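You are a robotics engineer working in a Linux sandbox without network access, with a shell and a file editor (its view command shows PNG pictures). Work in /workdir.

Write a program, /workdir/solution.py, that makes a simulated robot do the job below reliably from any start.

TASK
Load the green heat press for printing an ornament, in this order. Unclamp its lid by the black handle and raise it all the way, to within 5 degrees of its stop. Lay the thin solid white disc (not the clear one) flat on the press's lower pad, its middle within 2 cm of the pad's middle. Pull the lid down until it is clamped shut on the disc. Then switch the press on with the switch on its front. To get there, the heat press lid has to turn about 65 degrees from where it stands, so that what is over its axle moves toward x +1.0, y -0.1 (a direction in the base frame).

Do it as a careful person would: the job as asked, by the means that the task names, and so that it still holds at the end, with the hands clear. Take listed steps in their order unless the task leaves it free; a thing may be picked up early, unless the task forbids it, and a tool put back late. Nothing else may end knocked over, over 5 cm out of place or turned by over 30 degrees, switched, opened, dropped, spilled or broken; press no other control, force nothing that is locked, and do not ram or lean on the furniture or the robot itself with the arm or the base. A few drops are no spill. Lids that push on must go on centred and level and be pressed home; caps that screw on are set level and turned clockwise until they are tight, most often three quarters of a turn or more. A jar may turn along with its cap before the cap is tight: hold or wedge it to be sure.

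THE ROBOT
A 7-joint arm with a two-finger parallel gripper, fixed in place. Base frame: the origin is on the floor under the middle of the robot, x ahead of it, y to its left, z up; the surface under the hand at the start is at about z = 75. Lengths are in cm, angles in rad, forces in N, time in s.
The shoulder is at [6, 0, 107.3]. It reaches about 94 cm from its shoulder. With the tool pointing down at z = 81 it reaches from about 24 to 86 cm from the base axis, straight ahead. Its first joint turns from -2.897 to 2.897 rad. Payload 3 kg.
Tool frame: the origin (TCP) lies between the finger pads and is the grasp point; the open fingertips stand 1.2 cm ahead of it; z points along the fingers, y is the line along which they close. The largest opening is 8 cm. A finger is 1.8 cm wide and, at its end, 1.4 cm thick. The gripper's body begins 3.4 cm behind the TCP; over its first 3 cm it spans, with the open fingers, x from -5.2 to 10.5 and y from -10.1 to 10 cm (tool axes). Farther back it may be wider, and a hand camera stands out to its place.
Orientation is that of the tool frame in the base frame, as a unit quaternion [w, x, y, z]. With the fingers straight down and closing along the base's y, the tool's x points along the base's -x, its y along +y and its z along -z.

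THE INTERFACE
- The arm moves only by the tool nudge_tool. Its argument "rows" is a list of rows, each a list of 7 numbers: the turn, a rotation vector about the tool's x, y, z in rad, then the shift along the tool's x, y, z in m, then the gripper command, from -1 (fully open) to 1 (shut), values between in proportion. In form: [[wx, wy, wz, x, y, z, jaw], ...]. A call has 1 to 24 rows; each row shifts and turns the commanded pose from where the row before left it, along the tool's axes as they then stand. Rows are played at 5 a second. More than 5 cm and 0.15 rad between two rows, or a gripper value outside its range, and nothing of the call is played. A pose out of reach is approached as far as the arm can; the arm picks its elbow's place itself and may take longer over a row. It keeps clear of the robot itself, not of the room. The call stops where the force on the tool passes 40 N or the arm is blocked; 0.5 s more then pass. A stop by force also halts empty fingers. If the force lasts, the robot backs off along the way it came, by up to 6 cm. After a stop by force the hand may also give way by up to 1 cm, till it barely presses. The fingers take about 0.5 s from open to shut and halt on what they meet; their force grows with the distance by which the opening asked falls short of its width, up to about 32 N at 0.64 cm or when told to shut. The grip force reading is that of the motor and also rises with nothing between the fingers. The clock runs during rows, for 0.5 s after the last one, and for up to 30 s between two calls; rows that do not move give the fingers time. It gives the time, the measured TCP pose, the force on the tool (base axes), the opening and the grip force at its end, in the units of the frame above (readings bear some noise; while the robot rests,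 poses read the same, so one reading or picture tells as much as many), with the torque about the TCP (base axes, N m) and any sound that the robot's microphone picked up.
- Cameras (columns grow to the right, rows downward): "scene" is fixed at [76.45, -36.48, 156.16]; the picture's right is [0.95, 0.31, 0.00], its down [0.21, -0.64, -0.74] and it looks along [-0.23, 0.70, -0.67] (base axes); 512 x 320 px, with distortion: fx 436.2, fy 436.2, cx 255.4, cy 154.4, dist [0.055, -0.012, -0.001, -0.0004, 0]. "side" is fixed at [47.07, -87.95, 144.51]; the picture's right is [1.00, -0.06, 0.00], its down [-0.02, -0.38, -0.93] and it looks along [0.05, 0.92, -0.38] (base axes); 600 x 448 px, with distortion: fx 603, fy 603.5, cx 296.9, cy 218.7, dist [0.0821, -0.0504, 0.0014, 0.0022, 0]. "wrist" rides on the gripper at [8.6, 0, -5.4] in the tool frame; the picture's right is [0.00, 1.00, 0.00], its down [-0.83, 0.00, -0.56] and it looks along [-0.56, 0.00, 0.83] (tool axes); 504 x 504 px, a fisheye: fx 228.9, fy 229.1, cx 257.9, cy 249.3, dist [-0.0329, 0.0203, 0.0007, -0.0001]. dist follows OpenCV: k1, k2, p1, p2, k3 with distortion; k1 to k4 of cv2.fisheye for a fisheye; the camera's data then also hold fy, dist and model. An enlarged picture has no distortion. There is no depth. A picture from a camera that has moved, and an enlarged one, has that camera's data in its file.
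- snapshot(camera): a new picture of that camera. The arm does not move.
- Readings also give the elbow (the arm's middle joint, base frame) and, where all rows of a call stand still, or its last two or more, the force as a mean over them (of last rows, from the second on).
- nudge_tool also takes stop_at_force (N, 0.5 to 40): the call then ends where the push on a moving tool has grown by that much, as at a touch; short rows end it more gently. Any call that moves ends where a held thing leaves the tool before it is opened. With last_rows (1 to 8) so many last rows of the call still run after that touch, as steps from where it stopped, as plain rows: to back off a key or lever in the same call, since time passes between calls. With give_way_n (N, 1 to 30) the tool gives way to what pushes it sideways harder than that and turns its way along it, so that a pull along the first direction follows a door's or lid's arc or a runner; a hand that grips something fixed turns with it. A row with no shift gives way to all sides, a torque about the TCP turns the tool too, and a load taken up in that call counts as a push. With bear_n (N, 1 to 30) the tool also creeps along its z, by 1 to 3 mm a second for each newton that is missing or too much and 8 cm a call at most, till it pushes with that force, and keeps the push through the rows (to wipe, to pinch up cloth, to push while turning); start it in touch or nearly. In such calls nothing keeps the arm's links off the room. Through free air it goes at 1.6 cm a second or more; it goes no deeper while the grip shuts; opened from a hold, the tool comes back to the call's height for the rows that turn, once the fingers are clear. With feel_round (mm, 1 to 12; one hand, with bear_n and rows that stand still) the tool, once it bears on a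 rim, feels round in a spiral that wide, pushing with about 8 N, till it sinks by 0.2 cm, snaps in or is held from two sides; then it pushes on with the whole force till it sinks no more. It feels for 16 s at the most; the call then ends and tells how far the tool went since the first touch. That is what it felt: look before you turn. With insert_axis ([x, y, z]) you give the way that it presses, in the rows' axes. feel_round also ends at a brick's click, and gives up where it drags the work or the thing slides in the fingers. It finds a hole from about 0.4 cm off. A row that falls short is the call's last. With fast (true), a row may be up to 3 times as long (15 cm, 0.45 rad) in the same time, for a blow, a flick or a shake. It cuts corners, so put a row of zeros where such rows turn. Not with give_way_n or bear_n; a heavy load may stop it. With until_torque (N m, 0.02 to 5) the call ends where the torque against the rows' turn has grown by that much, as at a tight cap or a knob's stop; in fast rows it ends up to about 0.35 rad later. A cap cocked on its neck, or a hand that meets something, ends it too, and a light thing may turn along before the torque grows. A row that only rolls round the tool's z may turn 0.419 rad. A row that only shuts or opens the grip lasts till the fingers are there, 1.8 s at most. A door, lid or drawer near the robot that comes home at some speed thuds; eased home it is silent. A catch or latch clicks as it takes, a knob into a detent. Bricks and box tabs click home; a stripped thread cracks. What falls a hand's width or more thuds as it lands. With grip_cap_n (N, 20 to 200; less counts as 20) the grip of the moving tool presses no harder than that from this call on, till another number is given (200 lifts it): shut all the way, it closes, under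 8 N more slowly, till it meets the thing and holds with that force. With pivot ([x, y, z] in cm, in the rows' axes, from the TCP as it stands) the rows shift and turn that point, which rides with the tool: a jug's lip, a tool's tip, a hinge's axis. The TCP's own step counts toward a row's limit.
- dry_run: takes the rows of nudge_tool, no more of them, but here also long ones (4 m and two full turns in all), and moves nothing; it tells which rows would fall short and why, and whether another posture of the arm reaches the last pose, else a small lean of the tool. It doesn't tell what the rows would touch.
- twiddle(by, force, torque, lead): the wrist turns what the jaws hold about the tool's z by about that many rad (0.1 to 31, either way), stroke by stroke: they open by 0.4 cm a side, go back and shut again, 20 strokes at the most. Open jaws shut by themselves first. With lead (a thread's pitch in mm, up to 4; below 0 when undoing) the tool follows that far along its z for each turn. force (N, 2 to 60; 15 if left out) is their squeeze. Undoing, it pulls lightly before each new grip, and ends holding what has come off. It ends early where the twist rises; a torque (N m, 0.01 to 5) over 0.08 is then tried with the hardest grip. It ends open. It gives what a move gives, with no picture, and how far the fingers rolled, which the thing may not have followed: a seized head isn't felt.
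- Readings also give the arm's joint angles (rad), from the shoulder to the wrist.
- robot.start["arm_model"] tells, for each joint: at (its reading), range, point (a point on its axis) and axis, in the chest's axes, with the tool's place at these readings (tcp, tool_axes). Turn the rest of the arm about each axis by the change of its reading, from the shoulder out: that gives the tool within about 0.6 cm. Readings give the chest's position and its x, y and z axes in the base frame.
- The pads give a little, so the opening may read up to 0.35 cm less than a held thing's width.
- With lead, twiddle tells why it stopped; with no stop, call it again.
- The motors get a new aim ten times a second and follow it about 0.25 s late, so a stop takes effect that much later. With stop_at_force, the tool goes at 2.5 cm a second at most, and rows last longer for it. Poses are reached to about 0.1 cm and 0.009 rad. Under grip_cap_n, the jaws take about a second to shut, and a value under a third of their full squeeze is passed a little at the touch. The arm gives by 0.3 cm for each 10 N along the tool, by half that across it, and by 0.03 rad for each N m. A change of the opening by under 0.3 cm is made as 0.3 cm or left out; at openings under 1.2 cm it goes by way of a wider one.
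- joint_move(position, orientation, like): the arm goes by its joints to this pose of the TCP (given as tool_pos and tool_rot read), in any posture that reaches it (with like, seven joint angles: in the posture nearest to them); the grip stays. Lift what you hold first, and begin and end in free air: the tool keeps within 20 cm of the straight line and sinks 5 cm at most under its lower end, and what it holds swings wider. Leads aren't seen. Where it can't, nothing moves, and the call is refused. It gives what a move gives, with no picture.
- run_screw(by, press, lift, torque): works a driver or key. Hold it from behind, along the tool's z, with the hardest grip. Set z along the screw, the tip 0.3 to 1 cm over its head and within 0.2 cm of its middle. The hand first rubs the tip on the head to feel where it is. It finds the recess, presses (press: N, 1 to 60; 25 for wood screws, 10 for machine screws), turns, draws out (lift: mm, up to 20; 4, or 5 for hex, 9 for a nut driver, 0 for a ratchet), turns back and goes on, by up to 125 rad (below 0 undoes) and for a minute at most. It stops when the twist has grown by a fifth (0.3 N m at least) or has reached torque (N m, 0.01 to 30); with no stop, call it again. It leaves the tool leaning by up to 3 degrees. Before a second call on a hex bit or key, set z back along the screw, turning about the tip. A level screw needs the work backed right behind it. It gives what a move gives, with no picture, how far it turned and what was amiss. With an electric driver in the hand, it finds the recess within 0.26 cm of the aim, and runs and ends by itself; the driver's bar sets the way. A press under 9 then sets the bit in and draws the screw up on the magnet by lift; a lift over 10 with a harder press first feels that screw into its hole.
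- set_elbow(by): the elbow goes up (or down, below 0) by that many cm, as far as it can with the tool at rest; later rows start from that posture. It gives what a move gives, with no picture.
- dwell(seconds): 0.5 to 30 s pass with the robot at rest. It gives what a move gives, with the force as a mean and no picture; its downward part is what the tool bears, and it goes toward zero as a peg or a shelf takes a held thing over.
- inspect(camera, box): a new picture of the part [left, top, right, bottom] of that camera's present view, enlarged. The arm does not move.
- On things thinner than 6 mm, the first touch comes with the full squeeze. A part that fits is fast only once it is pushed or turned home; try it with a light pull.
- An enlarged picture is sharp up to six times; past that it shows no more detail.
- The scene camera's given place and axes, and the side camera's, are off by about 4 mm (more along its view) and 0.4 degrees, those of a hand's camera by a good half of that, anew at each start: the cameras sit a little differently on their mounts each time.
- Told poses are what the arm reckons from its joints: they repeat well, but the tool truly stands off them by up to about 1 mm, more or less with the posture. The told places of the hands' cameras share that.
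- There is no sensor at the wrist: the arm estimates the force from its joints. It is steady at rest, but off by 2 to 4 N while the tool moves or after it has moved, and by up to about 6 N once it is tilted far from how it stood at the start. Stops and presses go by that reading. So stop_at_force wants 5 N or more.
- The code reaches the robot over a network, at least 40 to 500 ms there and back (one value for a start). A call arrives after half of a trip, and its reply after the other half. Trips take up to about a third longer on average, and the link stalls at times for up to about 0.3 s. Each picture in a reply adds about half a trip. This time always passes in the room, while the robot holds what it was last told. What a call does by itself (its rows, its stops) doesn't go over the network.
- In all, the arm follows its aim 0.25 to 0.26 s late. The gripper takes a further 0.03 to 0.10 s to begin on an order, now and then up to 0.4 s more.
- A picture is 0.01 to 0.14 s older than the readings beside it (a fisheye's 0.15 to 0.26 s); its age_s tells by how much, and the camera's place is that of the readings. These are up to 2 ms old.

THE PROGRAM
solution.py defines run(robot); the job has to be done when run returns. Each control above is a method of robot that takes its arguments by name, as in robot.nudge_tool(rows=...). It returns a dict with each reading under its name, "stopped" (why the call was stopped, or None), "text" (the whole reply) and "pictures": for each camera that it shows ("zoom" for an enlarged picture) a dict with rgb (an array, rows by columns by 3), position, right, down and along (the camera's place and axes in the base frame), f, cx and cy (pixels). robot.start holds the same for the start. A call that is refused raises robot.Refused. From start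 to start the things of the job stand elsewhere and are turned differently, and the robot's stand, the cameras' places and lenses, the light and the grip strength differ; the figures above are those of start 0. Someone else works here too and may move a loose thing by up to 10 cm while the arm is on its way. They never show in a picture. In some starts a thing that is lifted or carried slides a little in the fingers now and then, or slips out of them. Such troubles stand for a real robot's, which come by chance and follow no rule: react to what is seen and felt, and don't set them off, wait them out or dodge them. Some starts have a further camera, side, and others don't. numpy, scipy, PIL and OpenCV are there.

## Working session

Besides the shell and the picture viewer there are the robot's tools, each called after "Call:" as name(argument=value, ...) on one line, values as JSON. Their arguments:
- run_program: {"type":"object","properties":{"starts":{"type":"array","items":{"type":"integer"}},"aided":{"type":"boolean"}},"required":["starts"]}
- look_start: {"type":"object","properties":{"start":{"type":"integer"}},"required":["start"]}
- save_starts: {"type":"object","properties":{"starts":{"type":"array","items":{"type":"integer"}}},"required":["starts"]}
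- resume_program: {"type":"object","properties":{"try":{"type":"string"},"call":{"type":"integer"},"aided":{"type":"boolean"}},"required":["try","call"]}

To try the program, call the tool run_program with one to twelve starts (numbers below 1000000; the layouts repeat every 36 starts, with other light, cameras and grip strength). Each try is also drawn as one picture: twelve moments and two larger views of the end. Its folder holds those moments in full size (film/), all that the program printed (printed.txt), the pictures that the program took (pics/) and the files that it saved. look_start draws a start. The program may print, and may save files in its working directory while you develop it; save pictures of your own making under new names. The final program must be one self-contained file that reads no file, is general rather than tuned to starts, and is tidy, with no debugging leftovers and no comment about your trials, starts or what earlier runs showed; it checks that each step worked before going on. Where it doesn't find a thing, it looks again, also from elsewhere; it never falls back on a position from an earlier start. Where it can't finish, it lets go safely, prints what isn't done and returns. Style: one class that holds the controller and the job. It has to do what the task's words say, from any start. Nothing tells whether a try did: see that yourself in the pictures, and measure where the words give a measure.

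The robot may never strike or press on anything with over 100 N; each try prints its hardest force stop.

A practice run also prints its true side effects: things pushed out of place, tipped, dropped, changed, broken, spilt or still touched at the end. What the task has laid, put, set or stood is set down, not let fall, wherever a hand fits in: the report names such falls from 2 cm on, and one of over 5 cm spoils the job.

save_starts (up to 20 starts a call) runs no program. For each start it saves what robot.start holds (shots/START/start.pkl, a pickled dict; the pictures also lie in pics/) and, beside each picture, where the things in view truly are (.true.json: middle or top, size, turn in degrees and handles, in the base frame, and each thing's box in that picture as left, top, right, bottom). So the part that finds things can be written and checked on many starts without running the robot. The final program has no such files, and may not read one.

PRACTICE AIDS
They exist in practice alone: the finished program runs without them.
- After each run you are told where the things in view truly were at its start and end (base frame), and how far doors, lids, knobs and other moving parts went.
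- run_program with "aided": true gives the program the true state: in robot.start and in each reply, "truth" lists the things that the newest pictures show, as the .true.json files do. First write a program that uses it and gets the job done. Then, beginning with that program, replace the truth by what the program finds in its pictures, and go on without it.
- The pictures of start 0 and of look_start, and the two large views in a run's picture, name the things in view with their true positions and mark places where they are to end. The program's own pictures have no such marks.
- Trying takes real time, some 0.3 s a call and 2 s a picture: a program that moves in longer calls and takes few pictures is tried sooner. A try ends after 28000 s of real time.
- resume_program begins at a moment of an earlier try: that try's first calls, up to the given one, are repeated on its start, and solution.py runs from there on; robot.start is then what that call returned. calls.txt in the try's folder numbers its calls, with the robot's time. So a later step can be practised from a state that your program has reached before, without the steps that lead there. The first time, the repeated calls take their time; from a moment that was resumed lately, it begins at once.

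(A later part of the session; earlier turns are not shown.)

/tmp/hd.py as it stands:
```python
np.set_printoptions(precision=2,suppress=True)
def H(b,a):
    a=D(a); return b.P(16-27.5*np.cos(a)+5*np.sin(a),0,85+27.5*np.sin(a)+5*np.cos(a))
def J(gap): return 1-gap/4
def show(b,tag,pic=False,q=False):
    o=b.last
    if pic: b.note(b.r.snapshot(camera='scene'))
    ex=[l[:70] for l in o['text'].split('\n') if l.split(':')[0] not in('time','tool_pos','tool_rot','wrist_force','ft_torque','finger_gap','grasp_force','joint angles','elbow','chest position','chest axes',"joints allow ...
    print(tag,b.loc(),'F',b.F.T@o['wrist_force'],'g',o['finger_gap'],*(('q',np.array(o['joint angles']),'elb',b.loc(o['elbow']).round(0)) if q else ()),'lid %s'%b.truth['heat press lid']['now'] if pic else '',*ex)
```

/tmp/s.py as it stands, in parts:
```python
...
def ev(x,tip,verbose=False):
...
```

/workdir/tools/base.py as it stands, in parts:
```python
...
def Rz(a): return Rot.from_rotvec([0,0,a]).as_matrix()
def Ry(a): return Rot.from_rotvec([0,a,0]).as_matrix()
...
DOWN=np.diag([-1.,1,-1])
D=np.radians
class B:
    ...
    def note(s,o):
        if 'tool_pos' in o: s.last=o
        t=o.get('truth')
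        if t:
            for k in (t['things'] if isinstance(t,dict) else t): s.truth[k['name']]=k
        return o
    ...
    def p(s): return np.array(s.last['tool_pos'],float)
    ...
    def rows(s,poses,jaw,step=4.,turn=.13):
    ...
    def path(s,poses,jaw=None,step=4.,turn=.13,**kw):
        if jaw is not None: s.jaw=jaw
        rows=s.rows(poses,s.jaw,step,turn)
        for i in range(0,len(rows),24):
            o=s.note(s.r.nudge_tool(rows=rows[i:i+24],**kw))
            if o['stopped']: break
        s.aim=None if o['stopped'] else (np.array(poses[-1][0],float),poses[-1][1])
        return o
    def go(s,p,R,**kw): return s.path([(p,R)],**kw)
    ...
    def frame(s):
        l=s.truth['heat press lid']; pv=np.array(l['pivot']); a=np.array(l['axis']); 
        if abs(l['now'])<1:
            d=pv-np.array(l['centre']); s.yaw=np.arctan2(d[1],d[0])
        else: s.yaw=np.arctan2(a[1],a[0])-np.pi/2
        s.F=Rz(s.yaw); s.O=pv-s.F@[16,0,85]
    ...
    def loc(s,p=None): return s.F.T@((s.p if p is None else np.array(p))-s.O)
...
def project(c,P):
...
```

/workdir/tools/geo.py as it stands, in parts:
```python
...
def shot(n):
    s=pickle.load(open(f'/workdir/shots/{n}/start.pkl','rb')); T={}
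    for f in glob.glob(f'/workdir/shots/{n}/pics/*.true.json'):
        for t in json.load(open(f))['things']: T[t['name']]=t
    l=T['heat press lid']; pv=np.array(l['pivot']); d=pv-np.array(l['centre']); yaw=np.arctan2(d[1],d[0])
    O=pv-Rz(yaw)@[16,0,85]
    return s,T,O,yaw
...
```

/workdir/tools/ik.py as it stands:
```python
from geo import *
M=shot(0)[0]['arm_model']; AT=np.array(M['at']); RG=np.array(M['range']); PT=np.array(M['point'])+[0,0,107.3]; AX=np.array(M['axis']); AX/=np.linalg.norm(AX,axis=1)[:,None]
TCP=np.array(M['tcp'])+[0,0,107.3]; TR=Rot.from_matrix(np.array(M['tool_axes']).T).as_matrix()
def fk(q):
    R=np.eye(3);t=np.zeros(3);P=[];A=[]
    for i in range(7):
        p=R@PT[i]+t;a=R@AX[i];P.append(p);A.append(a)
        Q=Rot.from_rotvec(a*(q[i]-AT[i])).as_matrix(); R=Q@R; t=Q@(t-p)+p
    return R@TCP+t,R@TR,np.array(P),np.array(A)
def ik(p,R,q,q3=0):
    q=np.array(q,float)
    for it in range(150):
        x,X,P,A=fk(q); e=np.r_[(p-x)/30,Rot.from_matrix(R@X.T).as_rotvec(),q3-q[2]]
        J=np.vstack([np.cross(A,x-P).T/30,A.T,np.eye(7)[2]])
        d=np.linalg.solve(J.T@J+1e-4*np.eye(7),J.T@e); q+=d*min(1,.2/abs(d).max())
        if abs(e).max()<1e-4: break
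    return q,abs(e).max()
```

```bash
cd /workdir; cat > /tmp/k.py <<'E'
from ik import *
np.set_printoptions(precision=2,suppress=True)
for name,pos,(tilt,yaw,roll) in (('B',[-12.2,-7,77.8],(33,-19,-3.4)),('B40',[-12.8,-7.2,78.9],(40,-40,-20)),('A',[-12.1,0,78],(35,28,9))):
  for n in (35,26,8,14):
    s,T,O,y=shot(n); p=O+Rz(y)@pos; az=np.arctan2(p[1],p[0]-6); R=Rz(y+D(yaw))@Ry(-D(tilt))@DOWN@Rz(D(roll))
    sols={}
    for q3 in (-1.2,-.8,-.4,0,.4,.8):
      for q5,q6,q7 in((-1.2,.4,2),(0,-.3,.6),(1.2,-.3,-.4),(2,.3,-1.5)):
        q,e=ik(p,R,[az-q3*.7,.6,q3,2.1,q5,q6,q7],q3)
        m=np.minimum(q-RG[:,0],RG[:,1]-q).min()
        if e<1e-3 and m>0:
            P=fk(q)[2]; sols[(q3,round(q[4],1))]=f"q3={q3} {q[4:]} m={m:.2f} elb v={(Rz(-y)@(P[3]-O))[1]:.0f} wr={(Rz(-y)@(P[5]-O)).round(0)}"
    print(name,n); [print('   ',v) for v in sols.values()]
E
export PYTHONPATH=$PYTHONPATH:tools; python3 /tmp/k.py
```

```text
B 35
    q3=-1.2 [1.64 0.75 0.29] m=0.11 elb v=-9 wr=[-30.  -4.  91.]
    q3=-0.8 [-0.64  0.07  1.8 ] m=0.28 elb v=-14 wr=[-24. -12.  97.]
    q3=-0.4 [ 2.55 -0.47 -1.33] m=0.11 elb v=-12 wr=[-22.   5.  94.]
B 26
    q3=-1.2 [1.77 0.73 0.06] m=0.10 elb v=-1 wr=[-30.  -2.  90.]
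    q3=-0.8 [-0.92 -0.02  1.89] m=0.19 elb v=-10 wr=[-23. -12.  97.]
    q3=-0.8 [-0.2  -0.08  1.3 ] m=0.49 elb v=-7 wr=[-27. -11.  94.]
    q3=-0.8 [1.22 0.07 0.13] m=0.65 elb v=-3 wr=[-30.  -3.  90.]
    q3=-0.4 [ 2.45 -0.37 -1.37] m=0.21 elb v=-8 wr=[-22.   5.  94.]
    q3=0 [ 1.83 -0.53 -0.87] m=0.04 elb v=-12 wr=[-26.   4.  92.]
B 8
    q3=-1.2 [1.48 0.71 0.43] m=0.17 elb v=-13 wr=[-30.  -5.  91.]
    q3=-0.8 [0.01 0.14 1.32] m=0.71 elb v=-16 wr=[-27. -11.  94.]
    q3=-0.4 [-1.04  0.34  2.07] m=0.00 elb v=-23 wr=[-22. -12.  98.]
B 14
    q3=-1.2 [ 1.7   0.63 -0.14] m=0.17 elb v=5 wr=[-30.  -0.  90.]
    q3=-0.8 [ 1.19  0.19 -0.05] m=0.61 elb v=1 wr=[-30.  -1.  90.]
    q3=-0.4 [-0.97  0.1   1.6 ] m=0.48 elb v=-12 wr=[-25. -12.  96.]
    q3=0 [-1.37  0.31  1.8 ] m=0.28 elb v=-19 wr=[-24. -12.  97.]
    q3=0 [ 2.29 -0.56 -1.71] m=0.02 elb v=-11 wr=[-19.   5.  96.]
    q3=0.4 [-1.6   0.52  1.83] m=0.25 elb v=-25 wr=[-23. -12.  97.]
    q3=0.8 [-1.82  0.78  1.79] m=0.29 elb v=-32 wr=[-24. -12.  96.]
B40 35
    q3=-1.2 [1.15 0.75 0.64] m=0.19 elb v=-8 wr=[-31.  -2.  92.]
    q3=-0.8 [-0.49  0.42  1.73] m=0.35 elb v=-14 wr=[-25.  -7.  98.]
    q3=-0.4 [-0.96  0.61  2.03] m=0.05 elb v=-19 wr=[-23.  -6.  99.]
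B40 26
    q3=-1.2 [1.32 0.7  0.42] m=0.13 elb v=-0 wr=[-31.  -0.  91.]
    q3=-0.8 [-0.67  0.31  1.75] m=0.33 elb v=-8 wr=[-25.  -7.  98.]
    q3=-0.4 [-1.12  0.52  2.02] m=0.06 elb v=-15 wr=[-23.  -6.  99.]
B40 8
    q3=-1.2 [0.99 0.77 0.78] m=0.24 elb v=-13 wr=[-30.  -3.  92.]
    q3=-0.8 [-0.28  0.5   1.6 ] m=0.47 elb v=-17 wr=[-26.  -7.  97.]
    q3=-0.4 [-0.81  0.66  1.94] m=0.14 elb v=-22 wr=[-24.  -7.  98.]
    q3=0 [-1.07  0.82  2.07] m=0.01 elb v=-26 wr=[-23.  -6.  99.]
B40 14
    q3=-1.2 [1.26 0.58 0.27] m=0.16 elb v=6 wr=[-30.   1.  90.]
    q3=-0.8 [-0.17  0.22  1.16] m=0.75 elb v=-2 wr=[-29.  -5.  94.]
    q3=-0.4 [-1.    0.42  1.69] m=0.39 elb v=-10 wr=[-26.  -7.  97.]
    q3=0 [-1.3   0.61  1.81] m=0.27 elb v=-16 wr=[-25.  -7.  98.]
    q3=0.4 [-1.52  0.82  1.85] m=0.23 elb v=-22 wr=[-25.  -7.  98.]
    q3=0.8 [-1.76  1.07  1.83] m=0.25 elb v=-29 wr=[-25.  -7.  98.]
A 35
    q3=-1.2 [ 2.22  0.77 -0.64] m=0.18 elb v=-8 wr=[-30.  -2.  91.]
    q3=-0.8 [-0.65 -0.49  1.36] m=0.09 elb v=-12 wr=[-21. -14.  93.]
    q3=-0.8 [ 2.21  0.23 -1.2 ] m=0.66 elb v=-10 wr=[-28.   1.  94.]
    q3=-0.4 [-0.04 -0.42  0.63] m=0.15 elb v=-16 wr=[-26. -12.  90.]
    q3=0 [ 0.5  -0.46  0.02] m=0.12 elb v=-19 wr=[-29.  -8.  90.]
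    q3=0.4 [ 0.85 -0.57 -0.48] m=0.00 elb v=-22 wr=[-30.  -4.  91.]
    q3=0.8 [-2.16  0.53  2.02] m=0.05 elb v=-37 wr=[-17. -12.  96.]
A 26
    q3=-1.2 [ 2.27  0.82 -0.87] m=0.23 elb v=0 wr=[-29.  -1.  92.]
    q3=-0.8 [ 2.23  0.32 -1.39] m=0.63 elb v=-4 wr=[-27.   2.  95.]
    q3=-0.4 [-0.32 -0.47  0.7 ] m=0.11 elb v=-13 wr=[-26. -12.  91.]
    q3=-0.4 [ 2.5   0.08 -1.96] m=0.36 elb v=-10 wr=[-23.   3.  98.]
    q3=0 [ 0.18 -0.46  0.11] m=0.12 elb v=-17 wr=[-29.  -9.  90.]
    q3=0.4 [ 0.62 -0.52 -0.44] m=0.05 elb v=-21 wr=[-30.  -4.  91.]
    q3=0.8 [-2.21  0.44  1.89] m=0.19 elb v=-36 wr=[-17. -13.  96.]
A 8
    q3=-1.2 [ 2.11  0.71 -0.53] m=0.18 elb v=-13 wr=[-30.  -3.  91.]
    q3=-0.8 [-0.86 -0.39  1.62] m=0.19 elb v=-17 wr=[-19. -14.  94.]
    q3=-0.8 [ 2.    0.22 -0.91] m=0.70 elb v=-14 wr=[-29.  -0.  93.]
    q3=-0.4 [ 0.03 -0.32  0.63] m=0.25 elb v=-19 wr=[-26. -12.  90.]
    q3=-0.4 [ 2.35 -0.08 -1.57] m=0.50 elb v=-17 wr=[-26.   3.  96.]
    q3=0 [ 0.79 -0.38 -0.2 ] m=0.20 elb v=-21 wr=[-30.  -6.  90.]
    q3=0.4 [ 1.11 -0.54 -0.71] m=0.04 elb v=-25 wr=[-30.  -2.  92.]
    q3=0.8 [-2.07  0.57  1.95] m=0.12 elb v=-39 wr=[-17. -12.  96.]
A 14
    q3=-1.2 [ 2.17  0.85 -1.02] m=0.25 elb v=5 wr=[-29.   0.  93.]
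    q3=-0.8 [ 1.94  0.47 -1.26] m=0.66 elb v=0 wr=[-28.   2.  94.]
    q3=-0.4 [-1.55 -0.39  1.72] m=0.19 elb v=-13 wr=[-19. -13.  95.]
    q3=-0.4 [ 1.79  0.21 -1.39] m=0.79 elb v=-6 wr=[-27.   2.  95.]
    q3=0 [-1.49 -0.17  1.41] m=0.41 elb v=-19 wr=[-21. -14.  93.]
    q3=0 [-0.63 -0.22  0.58] m=0.35 elb v=-18 wr=[-27. -12.  90.]
    q3=0 [ 1.66 -0.01 -1.49] m=0.57 elb v=-11 wr=[-26.   2.  95.]
    q3=0.4 [-1.7   0.06  1.37] m=0.63 elb v=-26 wr=[-21. -14.  93.]
    q3=0.8 [-1.86  0.33  1.24] m=0.62 elb v=-33 wr=[-22. -14.  93.]
    q3=0.8 [ 1.47 -0.48 -1.84] m=0.10 elb v=-23 wr=[-24.   3.  97.]
```

```bash
cd /workdir; sed -i '/^rng=/,$d' /tmp/s.py; cat >> /tmp/s.py <<'E'
rng=np.random.default_rng(0)
for yaw in (-20,-25,-30,-35):
    tip='tipL';x=np.array([35,yaw,-8,8,77.1]); f=ev(x,tip)
    for i in range(150):
        y=x+rng.normal(size=5)*[2,0,3,0,.15]*(1 if i<70 else .4); y[4]=np.clip(y[4],76.6,77.3); g=ev(y,tip)
        if g<=f: x,f=y,g
    ev(x,tip,True)
E
export PYTHONPATH=$PYTHONPATH:tools; python3 /tmp/s.py | sed 's/np.float64//g'
cat > /tmp/e5.py <<'E'
def run(robot):
    b=B(robot); b.frame()
    b.path([(b.P(-27,-8,108),b.T(10,0,0)),(b.P(-24,-5,95),b.T(10,0,0))],jaw=-1); show(b,'look',q=1)
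    R=b.T(34,-25,-8); u,v,z=-12.5,-6.2,77.95
    o=robot.dry_run(rows=b.rows([(b.P(-20,v,82),R),(b.P(u-5,v,z),R),(b.P(u,v,z),R)],-1)); print(o['text'],[k for k in o])
    b.path([(b.P(-20,v,82),R),(b.P(u-5,v,z),R)]); show(b,'sw pre',q=1)
    print('rot err',Rot.from_matrix(R.T@b.R).as_rotvec())
    b.go(b.P(u,v,z),R,step=.5,stop_at_force=8); show(b,'sw in',q=1)
    b.r.inspect(camera='wrist',box=[110,200,410,400]); b.hold=True
    for v in (-6.8,-7.2,-7.6,-7.9,-8.2,-8.5,-8.8,-9):
        b.go(b.P(u,v,z),R,step=.2); b.note(robot.snapshot(camera='wrist')); show(b,f"v{v} {b.truth['heat press switch']['now']}")
    b.r.inspect(camera='wrist',box=[110,200,410,400])
    b.path([(b.P(u,-7.5,z),R),(b.P(-20,-7.5,80),R)]); show(b,'end')
E
cat tools/base.py /tmp/hd.py /tmp/e5.py > solution.py
```

```text
tipL [ 33.8 -20.   -4.9   8.   77.1] [-12.18  -6.98  77.82] [(1.33, 'cam', 'table'), (1.33, 'up', 'base'), (1.34, 'box', 'handle'), ((1.36), 'tip', 'table'), (1.44, 'box', 'lid'), (1.46, 'body', 'handle')]
tipL [ 34.9 -25.   -7.9   8.   77.1] [-12.4   -6.84  77.99] [(1.27, 'box', 'handle'), (1.27, 'up', 'base'), (1.29, 'cam', 'table'), ((1.37), 'tip', 'table'), (1.61, 'body', 'handle'), (1.61, 'link', 'handle')]
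tipL [ 36.  -30.  -12.8   8.   76.9] [-12.47  -6.75  78.1 ] [(1.21, 'cam', 'table'), ((1.21), 'tip', 'table'), (1.21, 'up', 'base'), (1.25, 'box', 'handle'), (1.56, 'body', 'base'), (1.59, 'link', 'handle')]
tipL [ 38.1 -35.  -15.3   8.   77.1] [-12.72  -6.57  78.43] [(1.14, 'box', 'handle'), (1.14, 'up', 'base'), (1.19, 'cam', 'table'), (1.31, 'body', 'base'), ((1.37), 'tip', 'table'), (1.4, 'body', 'pad')]
```

Call:
run_program(starts=[35,26], aided=true)

```text
start 35: the program ran to its end; ended at 22 s after 23 calls; force stops 0; side effects: none; picture: runs/009_start35/film.png
truly, at the start (base frame, cm): heat press lid middle [65.7, 34.2, 84.0], turned to -0.0 degrees (shut 0.0, open 65.0); white print blank middle [40.3, 11.7, 75.1], turned 47.0 degrees; heat press switch middle [55.1, 30.8, 77.1], slid to 0.0 (shut 0.0, open 1.4)
truly, at the end (base frame, cm): heat press lid middle [65.7, 34.2, 84.0], turned to -0.0 degrees (shut 0.0, open 65.0); white print blank middle [40.3, 11.7, 75.1], turned 47.0 degrees; heat press switch middle [55.0, 29.4, 77.1], slid to 1.4 (shut 0.0, open 1.4); heat press middle [71.1, 33.8, 81.2], turned -95.0 degrees; clear acrylic blank middle [59.5, -1.5, 75.1], turned -90.0 degrees; engraver drawer middle [76.5, 9.0, 78.1], slid to 0.0 (shut 0.0, open 15.5); engraver switch middle [68.4, 3.7, 95.0], slid to 0.0 (shut 0.0, open 1.4); start key middle [73.0, 9.0, 98.7], slid to -0.0 (shut 0.0, open 0.2); laser engraver middle [79.0, 9.0, 86.8], turned -90.0 degrees; turntable switch middle [57.8, -14.3, 76.7], slid to 0.0 (shut 0.0, open 1.4)
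truly, parts that move: heat press lid turns from 0 (shut) to 65 (open) degrees: -0 at the start, -0 to -0 on the way, -0 at the end; heat press switch slides from 0 (shut) to 14 (open) mm: 0 at the start, 0 to 14 on the way, 14 at the end; engraver switch slides from 0 (shut) to 14 (open) mm: 0 at the start, 0 to 0 on the way, 0 at the end; start key slides from 0 (shut) to 2 (open) mm: -0 at the start, -0 to -0 on the way, -0 at the end; engraver drawer slides from 0 (shut) to 155 (open) mm: 0 at the start, 0 to 0 on the way, 0 at the end; turntable switch slides from 0 (shut) to 14 (open) mm: 0 at the start, 0 to 0 on the way, 0 at the end; turntable plate turns from 0 (shut) to 360 (open) degrees: 0 at the start, 0 to 0 on the way, 0 at the end
look [-24.    -4.96  95.02] F [ 0.22 -0.18  1.2 ] g 7.99 q [ 0.63 -0.09  0.12  2.56 -0.22  0.56  1.01] elb [-53. -35. 140.] 
every row is in reach ['stopped', 'text', 'every row is in reach', 'truth', 'pictures']
sw pre [-17.5   -6.15  77.97] F [-2.04  1.53  0.8 ] g 7.99 q [ 1.49  0.64 -0.77  2.37 -0.77  0.21  1.98] elb [-50. -16. 129.] 
rot err [-0.  0. -0.]
sw in [-12.58  -6.24  77.92] F [-0.87 -0.37  0.  ] g 7.99 q [ 1.43  0.72 -0.78  2.29 -0.56  0.17  1.75] elb [-49. -14. 127.] 
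v-6.8 0.0 [-12.56  -6.78  77.91] F [-0.55 -0.65  0.7 ] g 7.99 
v-7.2 0.27 [-12.52  -7.13  77.91] F [-1.2   2.31  0.2 ] g 7.99 
v-7.6 0.69 [-12.52  -7.59  77.95] F [-1.32  1.39  0.1 ] g 7.99 
v-7.9 1.02 [-12.54  -7.87  77.87] F [-1.6   1.17 -0.1 ] g 7.99 
v-8.2 1.39 [-12.57  -8.15  77.88] F [-1.59  0.97  0.1 ] g 7.99  heard: click
v-8.5 1.4 [-12.52  -8.32  77.86] F [-1.71  3.57 -0.5 ] g 7.99 
v-8.8 1.4 [-12.52  -8.36  77.86] F [ 1.4   9.55 -2.4 ] g 7.99 
v-9 1.4 [-12.53  -8.38  77.87] F [ 1.6  13.18 -2.7 ] g 8.02 
end [-20.01  -7.52  79.86] F [ 0.46  0.44 -1.  ] g 7.99

start 26: the program ran to its end; ended at 21 s after 23 calls; force stops 0; side effects: none; picture: runs/009_start26/film.png
truly, at the start (base frame, cm): heat press lid middle [70.5, 27.8, 84.0], turned to -0.0 degrees (shut 0.0, open 65.0); white print blank middle [48.6, 25.7, 75.1], turned -92.0 degrees; heat press switch middle [60.0, 24.3, 77.1], slid to 0.0 (shut 0.0, open 1.4)
truly, at the end (base frame, cm): heat press lid middle [70.5, 27.8, 84.0], turned to -0.0 degrees (shut 0.0, open 65.0); white print blank middle [48.6, 25.7, 75.1], turned -92.0 degrees; heat press switch middle [59.9, 22.9, 77.1], slid to 1.4 (shut 0.0, open 1.4); heat press middle [75.9, 27.4, 81.2], turned -94.0 degrees; clear acrylic blank middle [64.5, -6.5, 75.1], turned -90.0 degrees; engraver switch middle [73.4, -1.3, 95.0], slid to 0.0 (shut 0.0, open 1.4); engraver drawer middle [81.5, 4.0, 78.1], slid to 0.0 (shut 0.0, open 15.5); start key middle [78.0, 4.0, 98.7], slid to -0.0 (shut 0.0, open 0.2); laser engraver middle [84.0, 4.0, 86.8], turned -90.0 degrees; turntable switch middle [62.8, -19.3, 76.7], slid to 0.0 (shut 0.0, open 1.4)
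truly, parts that move: heat press lid turns from 0 (shut) to 65 (open) degrees: -0 at the start, -0 to -0 on the way, -0 at the end; heat press switch slides from 0 (shut) to 14 (open) mm: 0 at the start, 0 to 14 on the way, 14 at the end; engraver switch slides from 0 (shut) to 14 (open) mm: 0 at the start, 0 to 0 on the way, 0 at the end; start key slides from 0 (shut) to 2 (open) mm: -0 at the start, -0 to -0 on the way, -0 at the end; engraver drawer slides from 0 (shut) to 155 (open) mm: 0 at the start, 0 to 0 on the way, 0 at the end; turntable plate turns from 0 (shut) to 360 (open) degrees: 0 at the start, 0 to 0 on the way, 0 at the end; turntable switch slides from 0 (shut) to 14 (open) mm: 0 at the start, 0 to 0 on the way, 0 at the end
look [-24.03  -4.95  95.06] F [ 0.69 -1.25 -0.1 ] g 8.0 q [ 0.37 -0.1   0.2   2.58 -0.17  0.53  0.78] elb [-58. -29. 140.] 
every row is in reach ['stopped', 'text', 'every row is in reach', 'truth', 'pictures']
sw pre [-17.51  -6.15  77.97] F [-0.06 -0.61 -0.7 ] g 8.0 q [ 1.5   0.78 -0.89  2.45 -0.27 -0.01  1.46] elb [-56.  -7. 126.] 
rot err [-0.  0. -0.]
sw in [-12.53  -6.21  77.95] F [-1.18 -0.28 -0.1 ] g 8.0 q [ 1.34  0.8  -0.82  2.32 -0.28  0.02  1.4 ] elb [-52.  -7. 125.] 
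v-6.8 0.0 [-12.49  -6.78  77.99] F [-0.3  -0.02 -0.7 ] g 8.0 
v-7.2 0.16 [-12.54  -7.12  77.99] F [-1.65  2.09 -0.7 ] g 8.0 
v-7.6 0.59 [-12.5   -7.54  77.98] F [ 0.19  0.11 -1.  ] g 8.0 
v-7.9 0.89 [-12.52  -7.83  77.99] F [-0.05  0.7  -0.2 ] g 8.0 
v-8.2 1.22 [-12.58  -8.17  77.99] F [-0.25 -0.72 -1.  ] g 8.0 
v-8.5 1.4 [-12.51  -8.38  78.  ] F [-1.46  2.2  -0.8 ] g 8.0  heard: click
v-8.8 1.4 [-12.5   -8.42  77.99] F [ 0.78  5.97 -1.8 ] g 8.0 
v-9 1.4 [-12.49  -8.42  77.98] F [ 2.86 10.43 -2.8 ] g 8.0 
end [-20.11  -7.51  79.98] F [ 0.4  -1.38 -0.5 ] g 8.0
```

```bash
cd /workdir
cat > /tmp/e6.py <<'E'
def run(robot):
    b=B(robot); b.frame(); w=dict(robot.start['pictures']['wrist']); R0=b.R; p0=b.p; out={'O':b.O,'yaw':b.yaw}
    def cam():
        c=dict(w); Q=b.R@R0.T; c['position']=b.p+Q@(w['position']-p0)
        for k in('right','down','along'): c[k]=Q@w[k]
        return c
    def look(name,pts=None,box=None):
        if box is None:
            q=project(cam(),np.array(pts)); box=[*np.maximum(q.min(0),0),*np.minimum(q.max(0),503)]
        o=b.note(robot.inspect(camera='wrist',box=[int(x) for x in box])); c=dict(o['pictures']['zoom']); c.update(p=b.p,R=b.R,gap=b.last['finger_gap'],disc=b.truth['white print blank']['centre']); out[name]=c
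    c=b.P(3,0,0); az=np.arctan2(c[1],c[0]-6); rad=Rz(az)[:,0]
    b.go(c-33*rad+[0,0,108],Rz(az)@Ry(-D(10))@DOWN)
    look('radial',[c+Rz(az)@[x,y,82] for x in(-20,18) for y in(-18,18)])
    b.go(b.P(-20,-3,98),b.T(5))
    look('front',[b.P(-9,v,z) for v in(-12,12) for z in(74,88)])
    b.go(b.P(-30,-20,112),b.T(0))
    look('survey',[b.P(u,v,75) for u in(-45,-5) for v in(-58,15)])
    d=np.array(b.truth['white print blank']['centre'])
    out['scene']=b.note(robot.snapshot(camera='scene'))['pictures']['scene']
    b.go(d+b.F@[-3,0,22],b.T(0)); look('high',[d+[x,y,0] for x in(-14,14) for y in(-14,14)])
    d=np.array(b.truth['white print blank']['centre'])
    far=b.loc(d)[0]<-19 or b.loc(d)[1]<-18
    if far:
        b.go(d+[0,0,4],b.T(4)); look('low',box=[150,210,365,380])
    else:
        b.go(b.P(-25,-15,79),b.T(4)); look('low',box=[150,210,365,380])
    pickle.dump(out,open('data.pkl','wb'))
E
cat tools/base.py /tmp/hd.py /tmp/e6.py > solution.py
```

```text
(no output)
```

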